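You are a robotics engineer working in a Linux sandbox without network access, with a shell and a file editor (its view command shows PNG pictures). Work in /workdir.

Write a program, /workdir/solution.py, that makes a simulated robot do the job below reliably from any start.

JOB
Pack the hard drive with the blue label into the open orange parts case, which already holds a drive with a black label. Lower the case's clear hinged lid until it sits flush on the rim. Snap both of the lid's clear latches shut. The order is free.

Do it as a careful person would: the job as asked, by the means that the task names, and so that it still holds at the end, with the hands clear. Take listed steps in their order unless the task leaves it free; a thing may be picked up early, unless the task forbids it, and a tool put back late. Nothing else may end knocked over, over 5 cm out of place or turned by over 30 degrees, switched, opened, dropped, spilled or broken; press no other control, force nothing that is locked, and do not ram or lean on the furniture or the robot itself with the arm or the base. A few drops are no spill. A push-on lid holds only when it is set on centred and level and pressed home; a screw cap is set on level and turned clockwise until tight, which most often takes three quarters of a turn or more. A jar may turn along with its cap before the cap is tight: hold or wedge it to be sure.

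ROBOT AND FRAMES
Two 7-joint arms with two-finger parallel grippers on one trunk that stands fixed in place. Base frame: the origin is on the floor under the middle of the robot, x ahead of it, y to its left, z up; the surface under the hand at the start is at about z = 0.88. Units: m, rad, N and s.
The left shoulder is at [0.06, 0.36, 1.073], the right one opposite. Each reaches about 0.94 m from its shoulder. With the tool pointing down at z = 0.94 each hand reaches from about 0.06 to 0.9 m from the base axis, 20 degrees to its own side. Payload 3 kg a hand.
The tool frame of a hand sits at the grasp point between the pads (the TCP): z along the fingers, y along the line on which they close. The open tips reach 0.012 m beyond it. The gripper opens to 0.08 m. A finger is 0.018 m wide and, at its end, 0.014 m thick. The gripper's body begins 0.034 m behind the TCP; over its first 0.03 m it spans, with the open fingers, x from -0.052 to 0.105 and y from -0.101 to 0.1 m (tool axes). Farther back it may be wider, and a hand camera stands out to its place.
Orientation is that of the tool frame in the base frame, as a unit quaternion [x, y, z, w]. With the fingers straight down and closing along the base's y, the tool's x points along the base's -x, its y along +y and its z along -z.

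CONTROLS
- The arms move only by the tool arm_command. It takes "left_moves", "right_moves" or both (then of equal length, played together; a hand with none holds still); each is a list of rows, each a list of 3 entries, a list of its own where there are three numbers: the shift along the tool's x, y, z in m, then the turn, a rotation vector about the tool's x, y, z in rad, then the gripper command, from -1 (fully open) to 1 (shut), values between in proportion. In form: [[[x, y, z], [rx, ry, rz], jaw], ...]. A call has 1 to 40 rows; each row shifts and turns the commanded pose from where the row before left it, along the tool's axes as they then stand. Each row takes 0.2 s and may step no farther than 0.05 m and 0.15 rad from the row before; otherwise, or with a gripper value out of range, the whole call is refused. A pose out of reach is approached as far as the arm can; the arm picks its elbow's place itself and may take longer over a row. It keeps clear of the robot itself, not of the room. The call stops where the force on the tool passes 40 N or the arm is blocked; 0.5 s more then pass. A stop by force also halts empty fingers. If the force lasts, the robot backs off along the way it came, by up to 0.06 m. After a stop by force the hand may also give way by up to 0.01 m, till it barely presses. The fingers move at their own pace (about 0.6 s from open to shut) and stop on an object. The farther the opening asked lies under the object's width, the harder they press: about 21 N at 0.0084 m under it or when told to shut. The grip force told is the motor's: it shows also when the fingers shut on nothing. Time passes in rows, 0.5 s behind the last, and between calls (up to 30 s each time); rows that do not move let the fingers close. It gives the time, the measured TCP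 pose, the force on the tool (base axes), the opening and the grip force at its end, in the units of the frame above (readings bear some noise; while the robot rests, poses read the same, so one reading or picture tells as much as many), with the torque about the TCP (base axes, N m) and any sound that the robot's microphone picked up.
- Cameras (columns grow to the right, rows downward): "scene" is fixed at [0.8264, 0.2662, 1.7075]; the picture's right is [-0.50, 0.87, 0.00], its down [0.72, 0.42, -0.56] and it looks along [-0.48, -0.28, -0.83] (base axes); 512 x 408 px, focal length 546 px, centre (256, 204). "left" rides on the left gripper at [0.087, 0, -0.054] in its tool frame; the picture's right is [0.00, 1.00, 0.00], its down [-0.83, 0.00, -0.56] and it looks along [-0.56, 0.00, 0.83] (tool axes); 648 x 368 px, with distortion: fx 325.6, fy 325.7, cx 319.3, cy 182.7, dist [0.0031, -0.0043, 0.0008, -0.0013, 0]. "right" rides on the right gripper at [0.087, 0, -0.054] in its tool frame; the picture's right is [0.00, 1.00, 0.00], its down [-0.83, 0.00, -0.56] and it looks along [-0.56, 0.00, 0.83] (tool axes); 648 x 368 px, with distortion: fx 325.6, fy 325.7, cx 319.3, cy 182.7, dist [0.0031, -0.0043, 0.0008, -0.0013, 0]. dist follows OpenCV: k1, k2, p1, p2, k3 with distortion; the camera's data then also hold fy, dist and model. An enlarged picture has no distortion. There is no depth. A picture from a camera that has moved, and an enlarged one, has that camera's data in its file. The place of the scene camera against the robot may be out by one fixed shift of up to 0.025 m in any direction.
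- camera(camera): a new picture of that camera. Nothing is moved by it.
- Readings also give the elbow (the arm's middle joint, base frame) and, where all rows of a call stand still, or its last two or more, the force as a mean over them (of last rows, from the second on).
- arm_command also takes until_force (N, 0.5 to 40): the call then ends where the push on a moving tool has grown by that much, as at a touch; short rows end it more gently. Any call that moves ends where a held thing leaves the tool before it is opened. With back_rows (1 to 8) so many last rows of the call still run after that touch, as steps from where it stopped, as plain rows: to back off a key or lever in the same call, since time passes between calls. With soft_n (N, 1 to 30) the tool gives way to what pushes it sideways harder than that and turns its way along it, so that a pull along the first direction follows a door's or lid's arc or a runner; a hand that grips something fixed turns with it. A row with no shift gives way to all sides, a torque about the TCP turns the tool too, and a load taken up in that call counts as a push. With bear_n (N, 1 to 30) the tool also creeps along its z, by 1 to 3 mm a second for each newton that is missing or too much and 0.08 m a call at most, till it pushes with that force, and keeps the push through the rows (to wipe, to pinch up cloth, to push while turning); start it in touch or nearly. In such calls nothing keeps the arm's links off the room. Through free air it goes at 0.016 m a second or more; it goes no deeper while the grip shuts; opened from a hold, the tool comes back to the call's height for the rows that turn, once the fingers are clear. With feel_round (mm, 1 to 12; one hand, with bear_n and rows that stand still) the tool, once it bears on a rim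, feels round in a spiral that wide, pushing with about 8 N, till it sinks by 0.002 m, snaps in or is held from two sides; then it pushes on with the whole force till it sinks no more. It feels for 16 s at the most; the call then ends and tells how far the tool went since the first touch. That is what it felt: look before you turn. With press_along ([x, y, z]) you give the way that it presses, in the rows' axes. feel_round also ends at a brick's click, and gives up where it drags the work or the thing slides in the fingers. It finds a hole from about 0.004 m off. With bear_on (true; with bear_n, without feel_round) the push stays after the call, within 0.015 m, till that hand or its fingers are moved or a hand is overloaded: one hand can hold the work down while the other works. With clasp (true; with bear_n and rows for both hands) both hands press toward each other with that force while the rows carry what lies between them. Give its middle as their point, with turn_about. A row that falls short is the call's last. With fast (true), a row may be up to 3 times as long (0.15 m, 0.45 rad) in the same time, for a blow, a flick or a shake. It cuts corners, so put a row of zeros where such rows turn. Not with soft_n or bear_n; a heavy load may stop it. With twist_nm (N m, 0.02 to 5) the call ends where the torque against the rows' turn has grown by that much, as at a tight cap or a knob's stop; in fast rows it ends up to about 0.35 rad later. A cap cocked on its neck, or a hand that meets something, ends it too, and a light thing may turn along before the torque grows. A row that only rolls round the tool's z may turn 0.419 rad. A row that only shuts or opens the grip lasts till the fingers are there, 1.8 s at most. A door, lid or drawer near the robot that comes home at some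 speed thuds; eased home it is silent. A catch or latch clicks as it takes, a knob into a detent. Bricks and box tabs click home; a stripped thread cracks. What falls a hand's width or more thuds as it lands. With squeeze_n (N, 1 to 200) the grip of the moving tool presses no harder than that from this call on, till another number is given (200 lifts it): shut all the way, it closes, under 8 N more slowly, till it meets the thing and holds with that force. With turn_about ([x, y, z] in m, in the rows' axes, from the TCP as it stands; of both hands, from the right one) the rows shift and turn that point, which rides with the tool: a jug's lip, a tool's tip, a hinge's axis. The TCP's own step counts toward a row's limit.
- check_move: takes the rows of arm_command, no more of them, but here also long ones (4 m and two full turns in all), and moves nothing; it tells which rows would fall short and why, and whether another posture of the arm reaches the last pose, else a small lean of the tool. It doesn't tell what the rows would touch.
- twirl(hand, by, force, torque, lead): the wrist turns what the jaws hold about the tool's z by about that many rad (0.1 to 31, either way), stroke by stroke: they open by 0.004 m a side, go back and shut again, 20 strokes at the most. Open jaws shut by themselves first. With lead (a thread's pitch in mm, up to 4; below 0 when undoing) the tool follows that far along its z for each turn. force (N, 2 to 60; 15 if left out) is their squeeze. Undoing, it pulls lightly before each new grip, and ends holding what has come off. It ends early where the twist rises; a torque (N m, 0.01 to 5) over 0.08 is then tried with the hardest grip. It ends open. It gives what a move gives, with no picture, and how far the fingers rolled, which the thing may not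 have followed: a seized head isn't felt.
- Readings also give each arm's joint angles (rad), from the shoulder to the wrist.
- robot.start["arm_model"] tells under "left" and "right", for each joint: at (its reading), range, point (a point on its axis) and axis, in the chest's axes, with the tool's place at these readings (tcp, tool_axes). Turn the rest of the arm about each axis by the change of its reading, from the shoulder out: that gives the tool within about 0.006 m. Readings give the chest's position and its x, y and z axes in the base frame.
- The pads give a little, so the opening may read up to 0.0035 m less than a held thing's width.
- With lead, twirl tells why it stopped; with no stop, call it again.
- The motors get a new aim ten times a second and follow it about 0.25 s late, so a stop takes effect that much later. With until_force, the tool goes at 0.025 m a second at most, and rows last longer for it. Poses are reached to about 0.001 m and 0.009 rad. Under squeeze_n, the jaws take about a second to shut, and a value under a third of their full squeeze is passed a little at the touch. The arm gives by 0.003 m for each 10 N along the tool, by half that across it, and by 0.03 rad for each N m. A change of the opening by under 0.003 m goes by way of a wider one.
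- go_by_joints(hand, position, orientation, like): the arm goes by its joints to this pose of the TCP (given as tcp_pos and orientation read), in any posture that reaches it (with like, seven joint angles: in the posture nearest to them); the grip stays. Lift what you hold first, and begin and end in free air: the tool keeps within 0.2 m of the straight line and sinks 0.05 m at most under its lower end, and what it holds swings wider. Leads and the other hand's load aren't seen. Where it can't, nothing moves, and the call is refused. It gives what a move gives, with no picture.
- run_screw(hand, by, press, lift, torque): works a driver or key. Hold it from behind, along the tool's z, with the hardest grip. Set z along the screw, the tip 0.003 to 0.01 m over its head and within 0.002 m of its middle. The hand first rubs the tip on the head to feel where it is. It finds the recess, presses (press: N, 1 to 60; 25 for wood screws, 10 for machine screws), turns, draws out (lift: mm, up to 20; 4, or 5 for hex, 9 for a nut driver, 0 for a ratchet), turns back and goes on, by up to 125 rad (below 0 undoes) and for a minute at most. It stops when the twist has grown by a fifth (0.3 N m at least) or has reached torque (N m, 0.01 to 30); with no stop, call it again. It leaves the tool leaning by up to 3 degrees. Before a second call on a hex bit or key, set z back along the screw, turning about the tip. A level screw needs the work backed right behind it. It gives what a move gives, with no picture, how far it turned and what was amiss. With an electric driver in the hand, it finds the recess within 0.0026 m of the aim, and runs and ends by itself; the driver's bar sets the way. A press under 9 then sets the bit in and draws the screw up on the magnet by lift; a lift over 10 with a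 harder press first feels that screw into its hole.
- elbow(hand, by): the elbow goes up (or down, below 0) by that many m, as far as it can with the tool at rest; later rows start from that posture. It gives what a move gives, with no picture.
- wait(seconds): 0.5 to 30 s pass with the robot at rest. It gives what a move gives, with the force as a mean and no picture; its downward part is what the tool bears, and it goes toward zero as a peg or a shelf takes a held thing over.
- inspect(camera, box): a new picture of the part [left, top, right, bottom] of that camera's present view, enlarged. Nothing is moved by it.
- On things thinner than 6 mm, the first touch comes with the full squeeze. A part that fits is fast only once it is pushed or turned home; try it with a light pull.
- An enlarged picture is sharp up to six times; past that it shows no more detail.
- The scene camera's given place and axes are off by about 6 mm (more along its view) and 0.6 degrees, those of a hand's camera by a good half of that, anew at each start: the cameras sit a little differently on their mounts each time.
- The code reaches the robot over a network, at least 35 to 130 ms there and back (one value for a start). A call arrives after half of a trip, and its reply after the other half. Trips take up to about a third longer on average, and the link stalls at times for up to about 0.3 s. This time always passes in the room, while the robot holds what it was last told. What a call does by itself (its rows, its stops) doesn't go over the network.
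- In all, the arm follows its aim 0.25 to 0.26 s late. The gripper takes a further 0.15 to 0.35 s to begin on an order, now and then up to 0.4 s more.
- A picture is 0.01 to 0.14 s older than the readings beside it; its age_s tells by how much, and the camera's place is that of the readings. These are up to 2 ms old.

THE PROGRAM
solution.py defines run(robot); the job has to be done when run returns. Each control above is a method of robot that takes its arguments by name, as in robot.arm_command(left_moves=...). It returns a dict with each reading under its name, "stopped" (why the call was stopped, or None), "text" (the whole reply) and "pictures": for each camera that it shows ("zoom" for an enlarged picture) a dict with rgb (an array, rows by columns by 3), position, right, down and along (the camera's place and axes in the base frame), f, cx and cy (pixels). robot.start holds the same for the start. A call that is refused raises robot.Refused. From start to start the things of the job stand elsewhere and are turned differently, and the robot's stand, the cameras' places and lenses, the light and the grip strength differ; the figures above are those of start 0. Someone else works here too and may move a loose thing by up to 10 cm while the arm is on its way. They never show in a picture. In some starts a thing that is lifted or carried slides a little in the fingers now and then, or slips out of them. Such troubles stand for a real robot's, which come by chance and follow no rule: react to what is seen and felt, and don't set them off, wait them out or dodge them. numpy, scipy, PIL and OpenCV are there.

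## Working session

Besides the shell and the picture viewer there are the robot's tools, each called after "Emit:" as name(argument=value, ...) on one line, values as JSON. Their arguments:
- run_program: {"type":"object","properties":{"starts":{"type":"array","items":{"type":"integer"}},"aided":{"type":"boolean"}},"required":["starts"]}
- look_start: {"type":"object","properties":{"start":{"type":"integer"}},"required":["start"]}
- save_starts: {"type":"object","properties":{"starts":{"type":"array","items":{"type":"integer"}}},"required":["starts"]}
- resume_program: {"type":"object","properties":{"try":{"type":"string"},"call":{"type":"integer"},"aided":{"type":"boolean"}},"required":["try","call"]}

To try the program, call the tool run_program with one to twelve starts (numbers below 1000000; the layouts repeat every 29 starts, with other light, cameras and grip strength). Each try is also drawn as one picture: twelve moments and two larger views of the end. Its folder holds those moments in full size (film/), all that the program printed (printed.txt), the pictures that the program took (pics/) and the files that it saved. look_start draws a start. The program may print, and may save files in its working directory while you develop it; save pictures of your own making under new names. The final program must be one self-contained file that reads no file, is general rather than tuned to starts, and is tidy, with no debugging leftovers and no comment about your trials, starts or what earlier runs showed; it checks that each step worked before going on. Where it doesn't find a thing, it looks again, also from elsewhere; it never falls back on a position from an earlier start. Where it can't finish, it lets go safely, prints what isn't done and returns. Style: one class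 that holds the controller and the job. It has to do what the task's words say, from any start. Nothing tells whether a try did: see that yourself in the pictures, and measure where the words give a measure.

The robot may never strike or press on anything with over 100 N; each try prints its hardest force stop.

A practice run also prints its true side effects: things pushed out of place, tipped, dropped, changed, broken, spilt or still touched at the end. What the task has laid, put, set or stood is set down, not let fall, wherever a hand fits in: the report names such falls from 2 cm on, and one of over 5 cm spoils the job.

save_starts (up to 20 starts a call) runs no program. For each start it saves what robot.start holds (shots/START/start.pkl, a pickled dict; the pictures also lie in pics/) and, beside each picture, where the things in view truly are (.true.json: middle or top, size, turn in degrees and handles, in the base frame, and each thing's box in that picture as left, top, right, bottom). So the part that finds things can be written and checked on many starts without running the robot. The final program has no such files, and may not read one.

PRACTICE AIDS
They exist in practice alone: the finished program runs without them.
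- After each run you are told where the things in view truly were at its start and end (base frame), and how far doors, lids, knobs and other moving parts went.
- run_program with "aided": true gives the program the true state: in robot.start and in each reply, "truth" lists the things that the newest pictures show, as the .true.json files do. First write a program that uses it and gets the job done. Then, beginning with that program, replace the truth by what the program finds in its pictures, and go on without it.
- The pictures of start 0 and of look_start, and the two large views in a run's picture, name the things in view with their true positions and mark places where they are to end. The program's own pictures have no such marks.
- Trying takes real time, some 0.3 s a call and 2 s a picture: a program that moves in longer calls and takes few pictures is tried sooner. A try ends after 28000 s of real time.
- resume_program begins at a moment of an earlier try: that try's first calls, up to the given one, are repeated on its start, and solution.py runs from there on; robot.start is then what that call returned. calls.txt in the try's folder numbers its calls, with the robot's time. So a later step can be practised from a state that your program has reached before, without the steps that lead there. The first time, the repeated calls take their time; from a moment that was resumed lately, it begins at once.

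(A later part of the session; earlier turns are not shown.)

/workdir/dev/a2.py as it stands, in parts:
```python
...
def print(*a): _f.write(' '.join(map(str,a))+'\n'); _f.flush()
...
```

```bash
cd /workdir && sed -n 520,820p solution.py
```

```text
    other = drive @ pose((2 * LABEL_MIDDLE[0], 0, 0), np.pi * UP)
    votes = [sharpness(view, other) - sharpness(view, drive) for view in views]
    return other if np.nansum(votes) > 0 else drive


def label_poses(view):
    """Rough poses of each blue quadrangle that could be the drive's label, near the bench."""
    corners = LABEL_HALF * [(1, 1, 0), (1, -1, 0), (-1, -1, 0), (-1, 1, 0)]
    mask = cv2.morphologyEx(np.uint8(view.images["blue"] > 0.5), cv2.MORPH_CLOSE, np.ones((3, 3)))
    for contour in cv2.findContours(mask, cv2.RETR_EXTERNAL, cv2.CHAIN_APPROX_SIMPLE)[0]:
        hull = cv2.convexHull(contour)
        quadrangle = cv2.approxPolyDP(hull, 0.04 * cv2.arcLength(hull, True), True)
        if cv2.contourArea(hull) < 300 or len(quadrangle) != 4:
            continue
        for first in (0, 1):
            pixels = np.roll(quadrangle, first, axis=0).astype(float)
            _, turns, shifts, _ = cv2.solvePnPGeneric(corners, pixels, view.lens, view.dist,
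                                                      flags=cv2.SOLVEPNP_IPPE)
            for turn, shift in zip(turns, shifts):
                label = view.frame @ pose(shift.ravel(), turn.ravel())
                if label[2, 2] > 0.3 and -0.08 < label[2, 3] - BENCH_Z < 0.1:
                    yield label


def drive_in(view, case):
    """The pose of the blue-labelled drive in a view, or None. A level pose is preferred."""
    eye = view.frame[:3, 3]
    best, best_score = None, 0.75
    for label in label_poses(view):
        sight = (label[:3, 3] - eye) / (label[2, 3] - eye[2])
        on_bench, on_stack = (eye + sight * (BENCH_Z + z + LABEL_MIDDLE[2] - eye[2])
                              for z in (0, STACK_Z))
        level = pose(on_stack if over_opening(case, on_stack) else on_bench, heading(label) * UP)
        for guess, freedom, handicap in ((level, LEVEL, 0.0), (label, ANYHOW, 0.1)):
            found = fit([view], LABEL, guess @ pose(-LABEL_MIDDLE), freedom, 0.005)
            margin = colour(view, found.frame, LABEL.points + 0.005 * LABEL.normals)
            metal = np.ptp(margin) < 0.36 * margin.max()
            score = found.shares[0] - handicap
            if metal and score > best_score and -0.01 < found.frame[2, 3] - BENCH_Z < 0.07:
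                best, best_score = found.frame, score
    return None if best is None else with_right_end([view], best)


def litter(view, drive, points, dimmest=0.0):
    """The share of the points at which the view shows neither the drive nor the bench's tint.

    What is less than that many times as bright as the bench doesn't count.
    """
    def tint(colours):
        logs = np.log(colours + 15)
        return logs - logs.mean(-1, keepdims=True)

    wood = view.images["rgb"][(view.images["warmth"] > 0.05) & (view.images["orange"] < 0.5)]
    colours = sample(view, "rgb", project(view, points))
    bare = np.linalg.norm(tint(colours) - np.median(tint(wood), axis=0), axis=1) < 0.14
    dim = colours.max(1) < dimmest * np.median(wood[:, 0])
    own = (abs(relative(drive, points))[:, :2] < DRIVE[:2] / 2 + 0.004).all(1)
    return 1 - (bare | dim | own).mean()


def has_room(view, drive):
    """Whether only the bench, or the dark floor beyond it, shows where the fingers come down."""
    landing = patch((-0.015, 0.015), (OPEN / 2, OPEN / 2 + FINGER + 0.008), DRIVE[2], 15)
    return all(litter(view, drive, place(drive, landing * (1, side, 1)), 0.4) < 0.08
               for side in (1, -1))


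def latch_sticks_out(view, case, x):
    """Whether all three free sides of an open latch show in front of the shut lid."""
    points, normals = outline((x, -0.073, LATCH_PIVOT[2]), (0.0155, 0.0125, 0), 0.005, 0.001)
    inner, outer = (
        np.log(sample(view, "rgb", project(view, place(case, points + way * normals))) + 30)
        for way in (-0.003, 0.003))
    sides = normals[:, 0] > 0.5, normals[:, 0] < -0.5, normals[:, 1] < -0.5
    return all(np.linalg.norm(np.median((inner - outer)[side], axis=0)) > 0.08 for side in sides)


class Job:
    """Works with one arm at a time while the other is parked."""

    def __init__(self, robot):
        self.robot = robot
        self.state = robot.start
        self.arms = {hand: self.describe(hand) for hand in HANDS}
        self.arm = self.arms["left"]
        self.case = None
        self.stack_x = 0.0
        self.drive = None  # where the drive was last seen or let go
        self.sighting = None  # the view in which it was last seen
        self.held = None  # the drive's pose in the tool's frame, while it is gripped

    def run(self):
        steps = [("pack the drive", self.pack_drive), ("lower the lid", self.close_lid),
                 ("snap the latches", self.snap_latches)]
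        for index, (_, step) in enumerate(steps):
            try:
                step()
            except (RuntimeError, self.robot.Refused) as reason:
                print(f"Not done: {', '.join(name for name, _ in steps[index:])} ({reason}).")
                with suppress(RuntimeError, self.robot.Refused):
                    self.let_go()
                return
        print("The drive is packed, the lid is flush and both latches are shut.")

    # The controller

    def describe(self, hand):
        model = self.state["arm_model"][hand]
        return SimpleNamespace(
            name=hand, aim=self.measured(hand), jaw=-1.0, rest=model["at"],
            shoulder=np.add(self.state["chest position"], model["point"][0]),
            sense=np.sign(model["axis"][6][2]), mid_roll=np.mean(model["range"][6]),
            mount=np.eye(4), doubt=MOUNT_DOUBT, calibrated=False)

    def reading(self, name, hand=None):
        return self.state[f"{hand or self.arm.name}_{name}"]

    def measured(self, hand=None):
        turn = Rotation.from_quat(self.reading("orientation", hand))
        return pose(self.reading("tcp_pos", hand), turn.as_rotvec())

    def rows(self, way):
        steps = [np.linalg.inv(last) @ tool for last, tool in zip([self.arm.aim] + way, way)]
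        return {f"{self.arm.name}_moves": [
            [step[:3, 3].tolist(), Rotation.from_matrix(step[:3, :3]).as_rotvec().tolist(),
             self.arm.jaw] for step in steps]}

    def reachable(self, way):
        stride = len(way) // MAX_ROWS + 1
        return "short" not in self.robot.check_move(**self.rows(way[::-stride][::-1]))["text"]

    def play(self, way, **options):
        """Moves the tool through the poses; False if it was stopped or fell short."""
        for first in range(0, len(way), MAX_ROWS):
            part = way[first:first + MAX_ROWS]
            self.state = self.robot.arm_command(**self.rows(part), **options)
            if self.state["stopped"] or "out of reach" in self.state["text"]:
                self.arm.aim = self.measured()
                return False
            self.arm.aim = part[-1]
        return True

    def move(self, goal, step=0.035, **options):
        return self.play(line(self.arm.aim, goal, step), **options)

    def settle(self):
        """Takes up what the arm rests short of its aim."""
        aim = self.arm.aim
        for _ in range(3):
            error = (self.measured() - aim)[:3, 3]
            if np.linalg.norm(error) < 0.001:
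                return
            self.arm.aim = pose(0.6 * error) @ aim
            self.play([aim])

    def touch(self, goal, beyond):
        """Goes to the goal and that much lower, till it touches. Gives its height over the goal."""
        near = raised(goal, 0.006)
        self.play(line(self.arm.aim, near) + line(near, raised(goal, -beyond), 0.002),
                  until_force=4)
        return self.measured()[2, 3] - goal[2, 3]

    def grip(self, opening):
        self.arm.jaw = 1 - 2 * opening / OPEN
        self.play([self.arm.aim])

    def holds_drive(self):
        return self.held is not None and abs(self.reading("opening") - DRIVE[1]) < 0.006

    def route(self, goal):
        """The way to the goal over everything on the bench."""
        start = self.arm.aim
        z = max(CRUISE_Z, min(start[2, 3], goal[2, 3]))
        up, over = (upright(tool, z) if tool[2, 3] < z - 0.003 else at_height(tool, z)
                    for tool in (start, goal))
        turn = turn_between(self.arm, up, over, self.reading("joint angles")[6] - self.arm.mid_roll)
        return line(start, up) + line(up, over, 0.045, turn) + line(over, goal)

    def fly(self, goal):
        way = self.route(goal)
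        return self.reachable(way) and self.play(way)

    def rise(self):
        """Lifts the hand and sets it upright, by the joints if the wrist has turned over."""
        goal = upright(self.arm.aim, max(self.arm.aim[2, 3], CRUISE_Z))
        self.move(at_height(self.arm.aim, goal[2, 3]))
        if self.reachable(line(self.arm.aim, goal)):
            self.move(goal)
            return
        with suppress(self.robot.Refused):
            self.state = self.robot.go_by_joints(
                hand=self.arm.name, position=goal[:3, 3].tolist(), like=self.arm.rest,
                orientation=Rotation.from_matrix(goal[:3, :3]).as_quat().tolist())
            self.arm.aim = self.measured()

    def use(self, arm):
        if arm is not self.arm:
            if not self.fly(tool_pose(PARK * (1, np.sign(self.arm.shoulder[1]), 1), 0)):
                raise RuntimeError(f"the {self.arm.name} arm can't be parked")
            self.arm = arm

    def release(self):
        self.drive, self.held = self.measured() @ self.held, None
        self.grip(DRIVE[1] + 0.008)
        self.move(raised(self.arm.aim, 0.05), 0.02)

    def let_go(self):
        """Sets down whatever the hand still holds, and lifts it clear."""
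        if self.holds_drive():
            self.touch(at_height(self.arm.aim, BENCH_Z + GRASP_Z), 0.005)
        if self.held is not None:
            self.release()
        self.rise()
        self.grip(OPEN)

    # Looking

    def look(self):
        picture = self.robot.camera(camera=self.arm.name)["pictures"][self.arm.name]
        return view_of(picture, self.arm.mount)

    def views(self, spot, yaws=None, distance=VIEW_DISTANCE):
        """Looks at the spot from one side after another, as far as the arm gets there."""
        if yaws is None:
            yaws = facing(self.arm, spot) + self.arm.sense * np.array([0, 1.4, -1.4, -2.8])
        for yaw in yaws:
            if any(self.fly(gaze(spot, yaw, tilt, distance * share))
                   for share, tilt in product((1, 0.82), (0.4, 0.25, 0.55, 0.1))):
                yield self.look()

    def survey(self):
        """Wide views of one part of the bench after another."""
        for hand, spot in SURVEY:
            self.use(self.arms[hand])
            yield from self.views(np.array([*spot, BENCH_Z]), (0.0, 0.7, -0.7), SURVEY_DISTANCE)

    def find_case(self):
        for view in self.survey():
            score, rough = search([view], RIM, (0.52, 0), (0.35, 0.6), np.arange(0, np.pi, 0.06))
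            if score < 0.25:
                continue
            if self.drive is None:
                self.spot_drive(view, rough)
            things = [thing for thing in (rough, self.drive) if thing is not None]
            self.use(min(self.arms.values(), key=lambda arm: max(
                apart(pose(arm.shoulder), thing) for thing in things)))
            if self.measure_case(rough):
                return
        raise RuntimeError("the case was not found")

    def measure_case(self, rough):
        """Measures the open case and the camera's mount together, from views all round the case."""
        views = list(self.views(place(rough, UP * RIM_Z)))
        if len(views) < 2:
            return False
        _, rough = search(views, RIM, rough[:2, 3], (0.15, 0.15), np.arange(0, np.pi, 0.06))
        rough = fit(views, RIM, rough, LEVEL, 0.01, self.arm.doubt).frame
        fits = [fit(views, RIM, rough @ pose(turn=turn * UP), LEVEL, 0.003, self.arm.doubt)
                for turn in (0, np.pi)]
        if self.case is None:
            found = max(fits,
                        key=lambda one: one.shares.mean() + lid_shows(views, one.frame, LID_OPEN))
            self.stack_x = stack_x(views, found.frame)
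        else:
            found = max(fits, key=lambda one: one.frame[:3, 0] @ self.case[:3, 0])
        if found.shares.min() < 0.5:
            return False
        self.case = found.frame
        self.adjust_mount(found)
        self.arm.calibrated = True
        return True

    def adjust_mount(self, found):
        self.arm.mount, self.arm.doubt = self.arm.mount @ found.correction, found.doubt

    def follow_case(self):
        """Brings the open case's pose up to date; False if it isn't seen."""
        if self.arm.calibrated:
            for view in self.views(place(self.case, UP * RIM_Z), [heading(self.case) + np.pi / 2]):
                found = fit([view], RIM, self.case, LEVEL, 0.008)
                if found.shares[0] > 0.7:
                    self.case = found.frame
                    return True
        return self.measure_case(self.case)

    def spot_drive(self, view, case):
        drive = drive_in(view, case)
        if drive is not None:
            self.drive, self.sighting = drive, view
        return drive is not None

    def find_drive(self):
        """Looks for the drive where it last was, then all over the bench."""
        nearby = []
        if self.drive is not None:
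            spot = at_height(self.drive, BENCH_Z + RIM_Z)[:3, 3]
            sides = heading(self.case) + np.array([0.5, 0, 1]) * np.pi
            nearby = self.views(spot, sides if over_opening(self.case, spot, 0.03) else None)
        if not any(self.spot_drive(view, self.case) for view in chain(nearby, self.survey())):
            raise RuntimeError("the drive with the blue label was not found")
```

```bash
cd /workdir && sed -n 820,1094p solution.py; python -m pyflakes solution.py 2>&1 | head; python - <<'E'
import ast,re
s=open('solution.py').read()
t=ast.parse(s)
names=set()
for n in ast.walk(t):
    if isinstance(n,(ast.FunctionDef,ast.ClassDef)): names.add(n.name)
for n in t.body:
    if isinstance(n,ast.Assign):
        for m in ast.walk(n):
            if isinstance(m,ast.Name) and isinstance(m.ctx,ast.Store): names.add(m.id)
print([n for n in names if len(re.findall(r'\b'+n+r'\b',s))<2])
E
```

```text
    # The drive

    def pack_drive(self):
        self.find_case()
        if self.drive is None:
            self.find_drive()
        home = self.drive
        for _ in range(10):
            set_in = self.move_drive(home)
            self.let_go()
            if not (set_in or self.follow_case()):
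                self.find_case()
            self.find_drive()
            if is_packed(self.case, self.drive):
                return
        raise RuntimeError("the drive would not go into the case")

    def move_drive(self, home):
        """Picks the drive up or, where it can't be gripped, slides it. True if it was set in."""
        if over_opening(self.case, self.drive[:3, 3]):
            self.slide(*push_in(self.drive, self.seat()))
            return False
        plan = self.choose_plan()
        if plan is not None and not self.hover(plan):
            return False
        if plan is not None and has_room(self.sighting, self.drive):
            if not self.close_in(plan.yaw):
                return False
            if self.is_astride(plan.yaw):
                return self.grasp() and self.carry(plan.way)
            self.let_go()
        self.slide(*pull_away(self.sighting, self.case, self.drive, home), bear_n=5)
        return False

    def seat(self):
        return place(self.case, (self.stack_x, 0, STACK_Z))

    def plans(self):
        """For each arm and each clear grasp, the best way of carrying the drive over the case."""
        entry, hover = (over_case(self.case, self.stack_x, y, RIM_Z + 0.013)
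                        for y in (-0.012, -0.003))
        for arm, yaw in product(self.arms.values(), heading(self.drive) + np.array([0, np.pi])):
            stops = approach(self.drive, yaw)
            descent = [tool for stop, after in zip(stops, stops[1:]) for tool in line(stop, after)]
            if not is_clear(self.case, descent):
                continue
            grasp = stops[-1]
            turn = turn_between(arm, grasp, entry, winding(arm, grasp))
            ways = carry_ways(self.case, grasp, np.linalg.inv(grasp) @ self.drive, entry, turn)
            way = min(ways, key=lambda way: effort(arm, way)) + [hover]
            cost = effort(arm, way) + 0.2 * strain(arm, stops) ** 6 + 0.03 * (arm is not self.arm)
            yield SimpleNamespace(arm=arm, yaw=yaw, start=stops[0], descent=descent, way=way,
                                  cost=cost)

    def choose_plan(self):
        """The best plan that its arm can follow, with that arm in use; None if there is none."""
        for plan in sorted(self.plans(), key=lambda plan: plan.cost):
            self.use(plan.arm)
            if ((self.arm.calibrated or self.measure_case(self.case))
                    and self.reachable(self.route(plan.start) + plan.descent + plan.way)):
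                return plan
        return None

    def hover(self, plan):
        """Looks at the drive from right above; False if it no longer lies as the plan has it."""
        planned = self.drive
        return (self.fly(plan.start) and self.spot_drive(self.look(), self.case)
                and apart(self.drive, planned) < 0.02)

    def close_in(self, yaw):
        """Brings the open fingers down round the drive, measuring it anew at each stop.

        False as soon as the views disagree, as they do when the drive is moved.
        """
        views = [self.sighting]
        for stop in (1, 2, 3):
            goal = approach(self.drive, yaw)[stop]
            if stop == 3:
                self.move(approach(self.drive, yaw)[2])
                self.settle()
                self.touch(goal, 0.002)
            elif not self.move(goal):
                return False
            views.append(self.look())
            fits = (fit(views, LABEL, self.drive, freedom, 0.008, self.arm.doubt)
                    for freedom in (LEVEL, ANYHOW))
            found = next((found for found in fits if found.shares.min() > 0.65), None)
            if found is None:
                return False
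            self.drive = with_right_end(views[:3], found.frame)
        self.adjust_mount(found)
        return True

    def is_astride(self, yaw):
        """Whether both fingertips got down beside the drive."""
        return self.measured()[2, 3] < approach(self.drive, yaw)[-1][2, 3] + 0.005

    def grasp(self):
        self.held = np.linalg.inv(self.measured()) @ self.drive
        self.grip(0)
        return self.holds_drive()

    def carry(self, way):
        """Carries the drive over and sets it in. Where that fails, takes it back the same way."""
        if self.move(way[0]) and self.play(way[1:]):
            for _ in range(2):
                if self.holds_drive() and self.lower_drive():
                    self.release()
                    return True
                if self.holds_drive():
                    self.move(way[-1])
        if self.holds_drive():
            reached = np.argmin([apart(tool, self.arm.aim) for tool in way])
            back = [raised(tool, 0.03) for tool in way[reached::-1]]  # it may hang lower by now
            if self.move(back[0]):
                self.play(back[1:])
        return False

    def lower_drive(self):
        """Centres the drive, as it now sits in the fingers, and lowers it till it rests."""
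        view = self.look()
        drive = fit([view], LABEL, self.measured() @ self.held, IN_HAND, 0.008)
        rim = fit([view], RIM, self.case, LEVEL, 0.004)
        if drive.shares[0] < 0.6 or rim.shares[0] < 0.2 or apart(rim.frame, self.case) > 0.006:
            return False
        self.held = np.linalg.inv(self.measured()) @ drive.frame
        goal = over_case(self.case, self.stack_x, 0, STACK_Z)
        goal[:3, 3] += self.seat() - (goal @ self.held)[:3, 3]
        self.move(at_height(goal, self.arm.aim[2, 3]))
        self.settle()
        return self.touch(goal, STACK_Z) < 0.012 and self.holds_drive()

    def slide(self, start, shift, **pressure):
        """Sets shut fingers down at the start and slides the drive with them."""
        choices = product(self.arms.values(), pokes(self.case, start, shift))
        for arm, poke in sorted(choices, key=lambda choice: strain(choice[0], choice[1:])):
            self.use(arm)
            above, end = at_height(poke, CRUISE_Z), pose(shift) @ poke
            if self.reachable(self.route(above) + line(above, poke) + line(poke, end)):
                self.grip(0)
                if self.fly(above) and self.move(raised(poke, 0.05), until_force=8):
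                    self.touch(poke, 0)
                    self.move(pose(shift) @ self.arm.aim, 0.006, **pressure)
                    self.drive = pose(shift) @ self.drive
                return
        raise RuntimeError("the drive lies where it can't be gripped")

    # The lid and its latches

    def close_lid(self):
        degrees = LID_OPEN
        for _ in range(3):
            if degrees > 25:
                self.lower_lid(degrees, *self.choose_fork(degrees))
            if self.see_shut_lid() is not None and self.press_lid():
                return
            self.measure_case(self.case)
            views = list(self.views(place(self.case, UP * RIM_Z)))
            if not views:
                break
            degrees = max(range(0, LID_OPEN + 1, 4),
                          key=lambda angle: lid_shows(views, self.case, angle))
        raise RuntimeError("the lid does not sit flush")

    def choose_fork(self, degrees):
        """Takes the arm that suits the lid best; gives the latch and the hand's side to use."""
        def sweep(x, side):
            arc = [fork(self.case, angle, x, side) for angle in range(degrees, -1, -4)]
            return arc + line(arc[-1], on_latch(self.case, -x, side, 0, 0))

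        def cost(choice):
            arm, x, side = choice
            return strain(arm, sweep(x, side)) ** 4 + 0.2 * (arm is not self.arm)

        for arm, x, side in sorted(product(self.arms.values(), (-LATCH_X, LATCH_X), (0, 1)),
                                   key=cost):
            self.use(arm)
            way = sweep(x, side)
            if (self.reachable(self.route(way[0]) + way)
                    and (degrees < LID_OPEN or self.follow_case())):
                return x, side
        raise RuntimeError("the lid is out of reach or out of sight")

    def lower_lid(self, degrees, x, side):
        """Guides the lid down between parted fingers, so that it never falls."""
        def arc(first, last, pitch):
            angles = np.arange(min(first, degrees), last - 0.1, -pitch)
            return [fork(self.case, angle, x, side) for angle in angles]

        entry = fork(self.case, degrees + 4, x, side)
        self.grip(FORK)
        if self.fly(entry @ pose(-0.05 * UP)):
            self.settle()
            going = self.move(entry, 0.01, until_force=8)
            for leg in (arc(LID_OPEN, 44, 3), arc(42, 10, 2), arc(9, 3, 1)):
                if going:
                    self.settle()
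                    going = self.play(leg)
            if going:
                self.play(arc(2.75, -3, 0.25), until_force=4)
            self.move(pose(self.case[:3, :3] @ (0, -0.025, 0.012)) @ self.arm.aim if going
                      else self.arm.aim @ pose(-0.05 * UP), 0.004)
        self.let_go()

    def see_shut_lid(self):
        """A view of the lid lying on the case, with the case's pose taken from it; else None."""
        yaws = sorted(heading(self.case) + np.array([0, np.pi]),
                      key=lambda yaw: abs(winding(self.arm, tool_pose(self.case[:3, 3], yaw))))
        for view in self.views(place(self.case, UP * LID_TOP_Z), yaws, 0.3):
            headings = heading(self.case) + np.arange(-0.6, 0.6, 0.04)
            _, rough = search([view], LID_PANELS, self.case[:2, 3], (0.12, 0.12), headings)
            found = fit([view], LID_PANELS, rough, LEVEL, 0.006)
            if found.shares[0] > 0.75:
                self.case = found.frame
                return view
        return None

    def easier_side(self):
        return min((0, 1),
                   key=lambda side: abs(winding(self.arm, on_latch(self.case, 0, side, 0, 0))))

    def press_lid(self):
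        """Presses lightly on the lid's front edge; True if that lies down on the rim."""
        on_edge = leaning(self.case, (0, -0.048, LID_TOP_Z), self.easier_side(), 0, 0, TIP)
        self.grip(0)
        if not self.fly(raised(on_edge, 0.025)):
            return False
        height = self.touch(on_edge, 0.004)
        self.move(raised(on_edge, 0.025))
        return abs(height) < 0.003

    def snap_latches(self):
        waiting = [-LATCH_X, LATCH_X]
        clicked = set()
        for _ in range(3):
            self.grip(0)
            clicked |= {x for x in waiting if self.snap(x)}
            self.let_go()
            view = self.see_shut_lid()
            if view is None:
                raise RuntimeError("the shut lid is not in view")
            waiting = [x for x in (-LATCH_X, LATCH_X)
                       if x not in clicked or latch_sticks_out(view, self.case, x)]
            if not waiting:
                return
        raise RuntimeError("a latch does not click or still sticks out")

    def snap(self, x):
        """Folds a latch down with the fingers' edge and pushes it in; True if it clicks."""
        side = self.easier_side()

        def at(inward, up):
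            return on_latch(self.case, x, side, inward, up)

        low = self.arm.aim[2, 3] < CRUISE_Z - 0.05
        if not (self.move(at(-0.012, 0.03)) if low else self.fly(at(-0.012, 0.03))):
            return False
        self.move(at(-0.012, 0.012))
        self.settle()
        fold = (line(self.arm.aim, at(-0.012, -0.017), 0.004)
                + line(at(-0.012, -0.019), at(-0.002, -0.019), 0.002))
        clicked = False
        for way in [fold] + [[at(inward, -0.019)] for inward in (0.0, 0.002, 0.004, 0.006)]:
            going = self.play(way)
            clicked = "click" in (self.state.get("heard") or "")
            if clicked or not going:
                break
        self.play(line(self.arm.aim, at(-0.012, -0.019))
                  + line(at(-0.012, -0.019), at(-0.02, 0.03)))
        return clicked


def run(robot):
    Job(robot).run()
python3.13: No module named pyflakes
['__init__']
```

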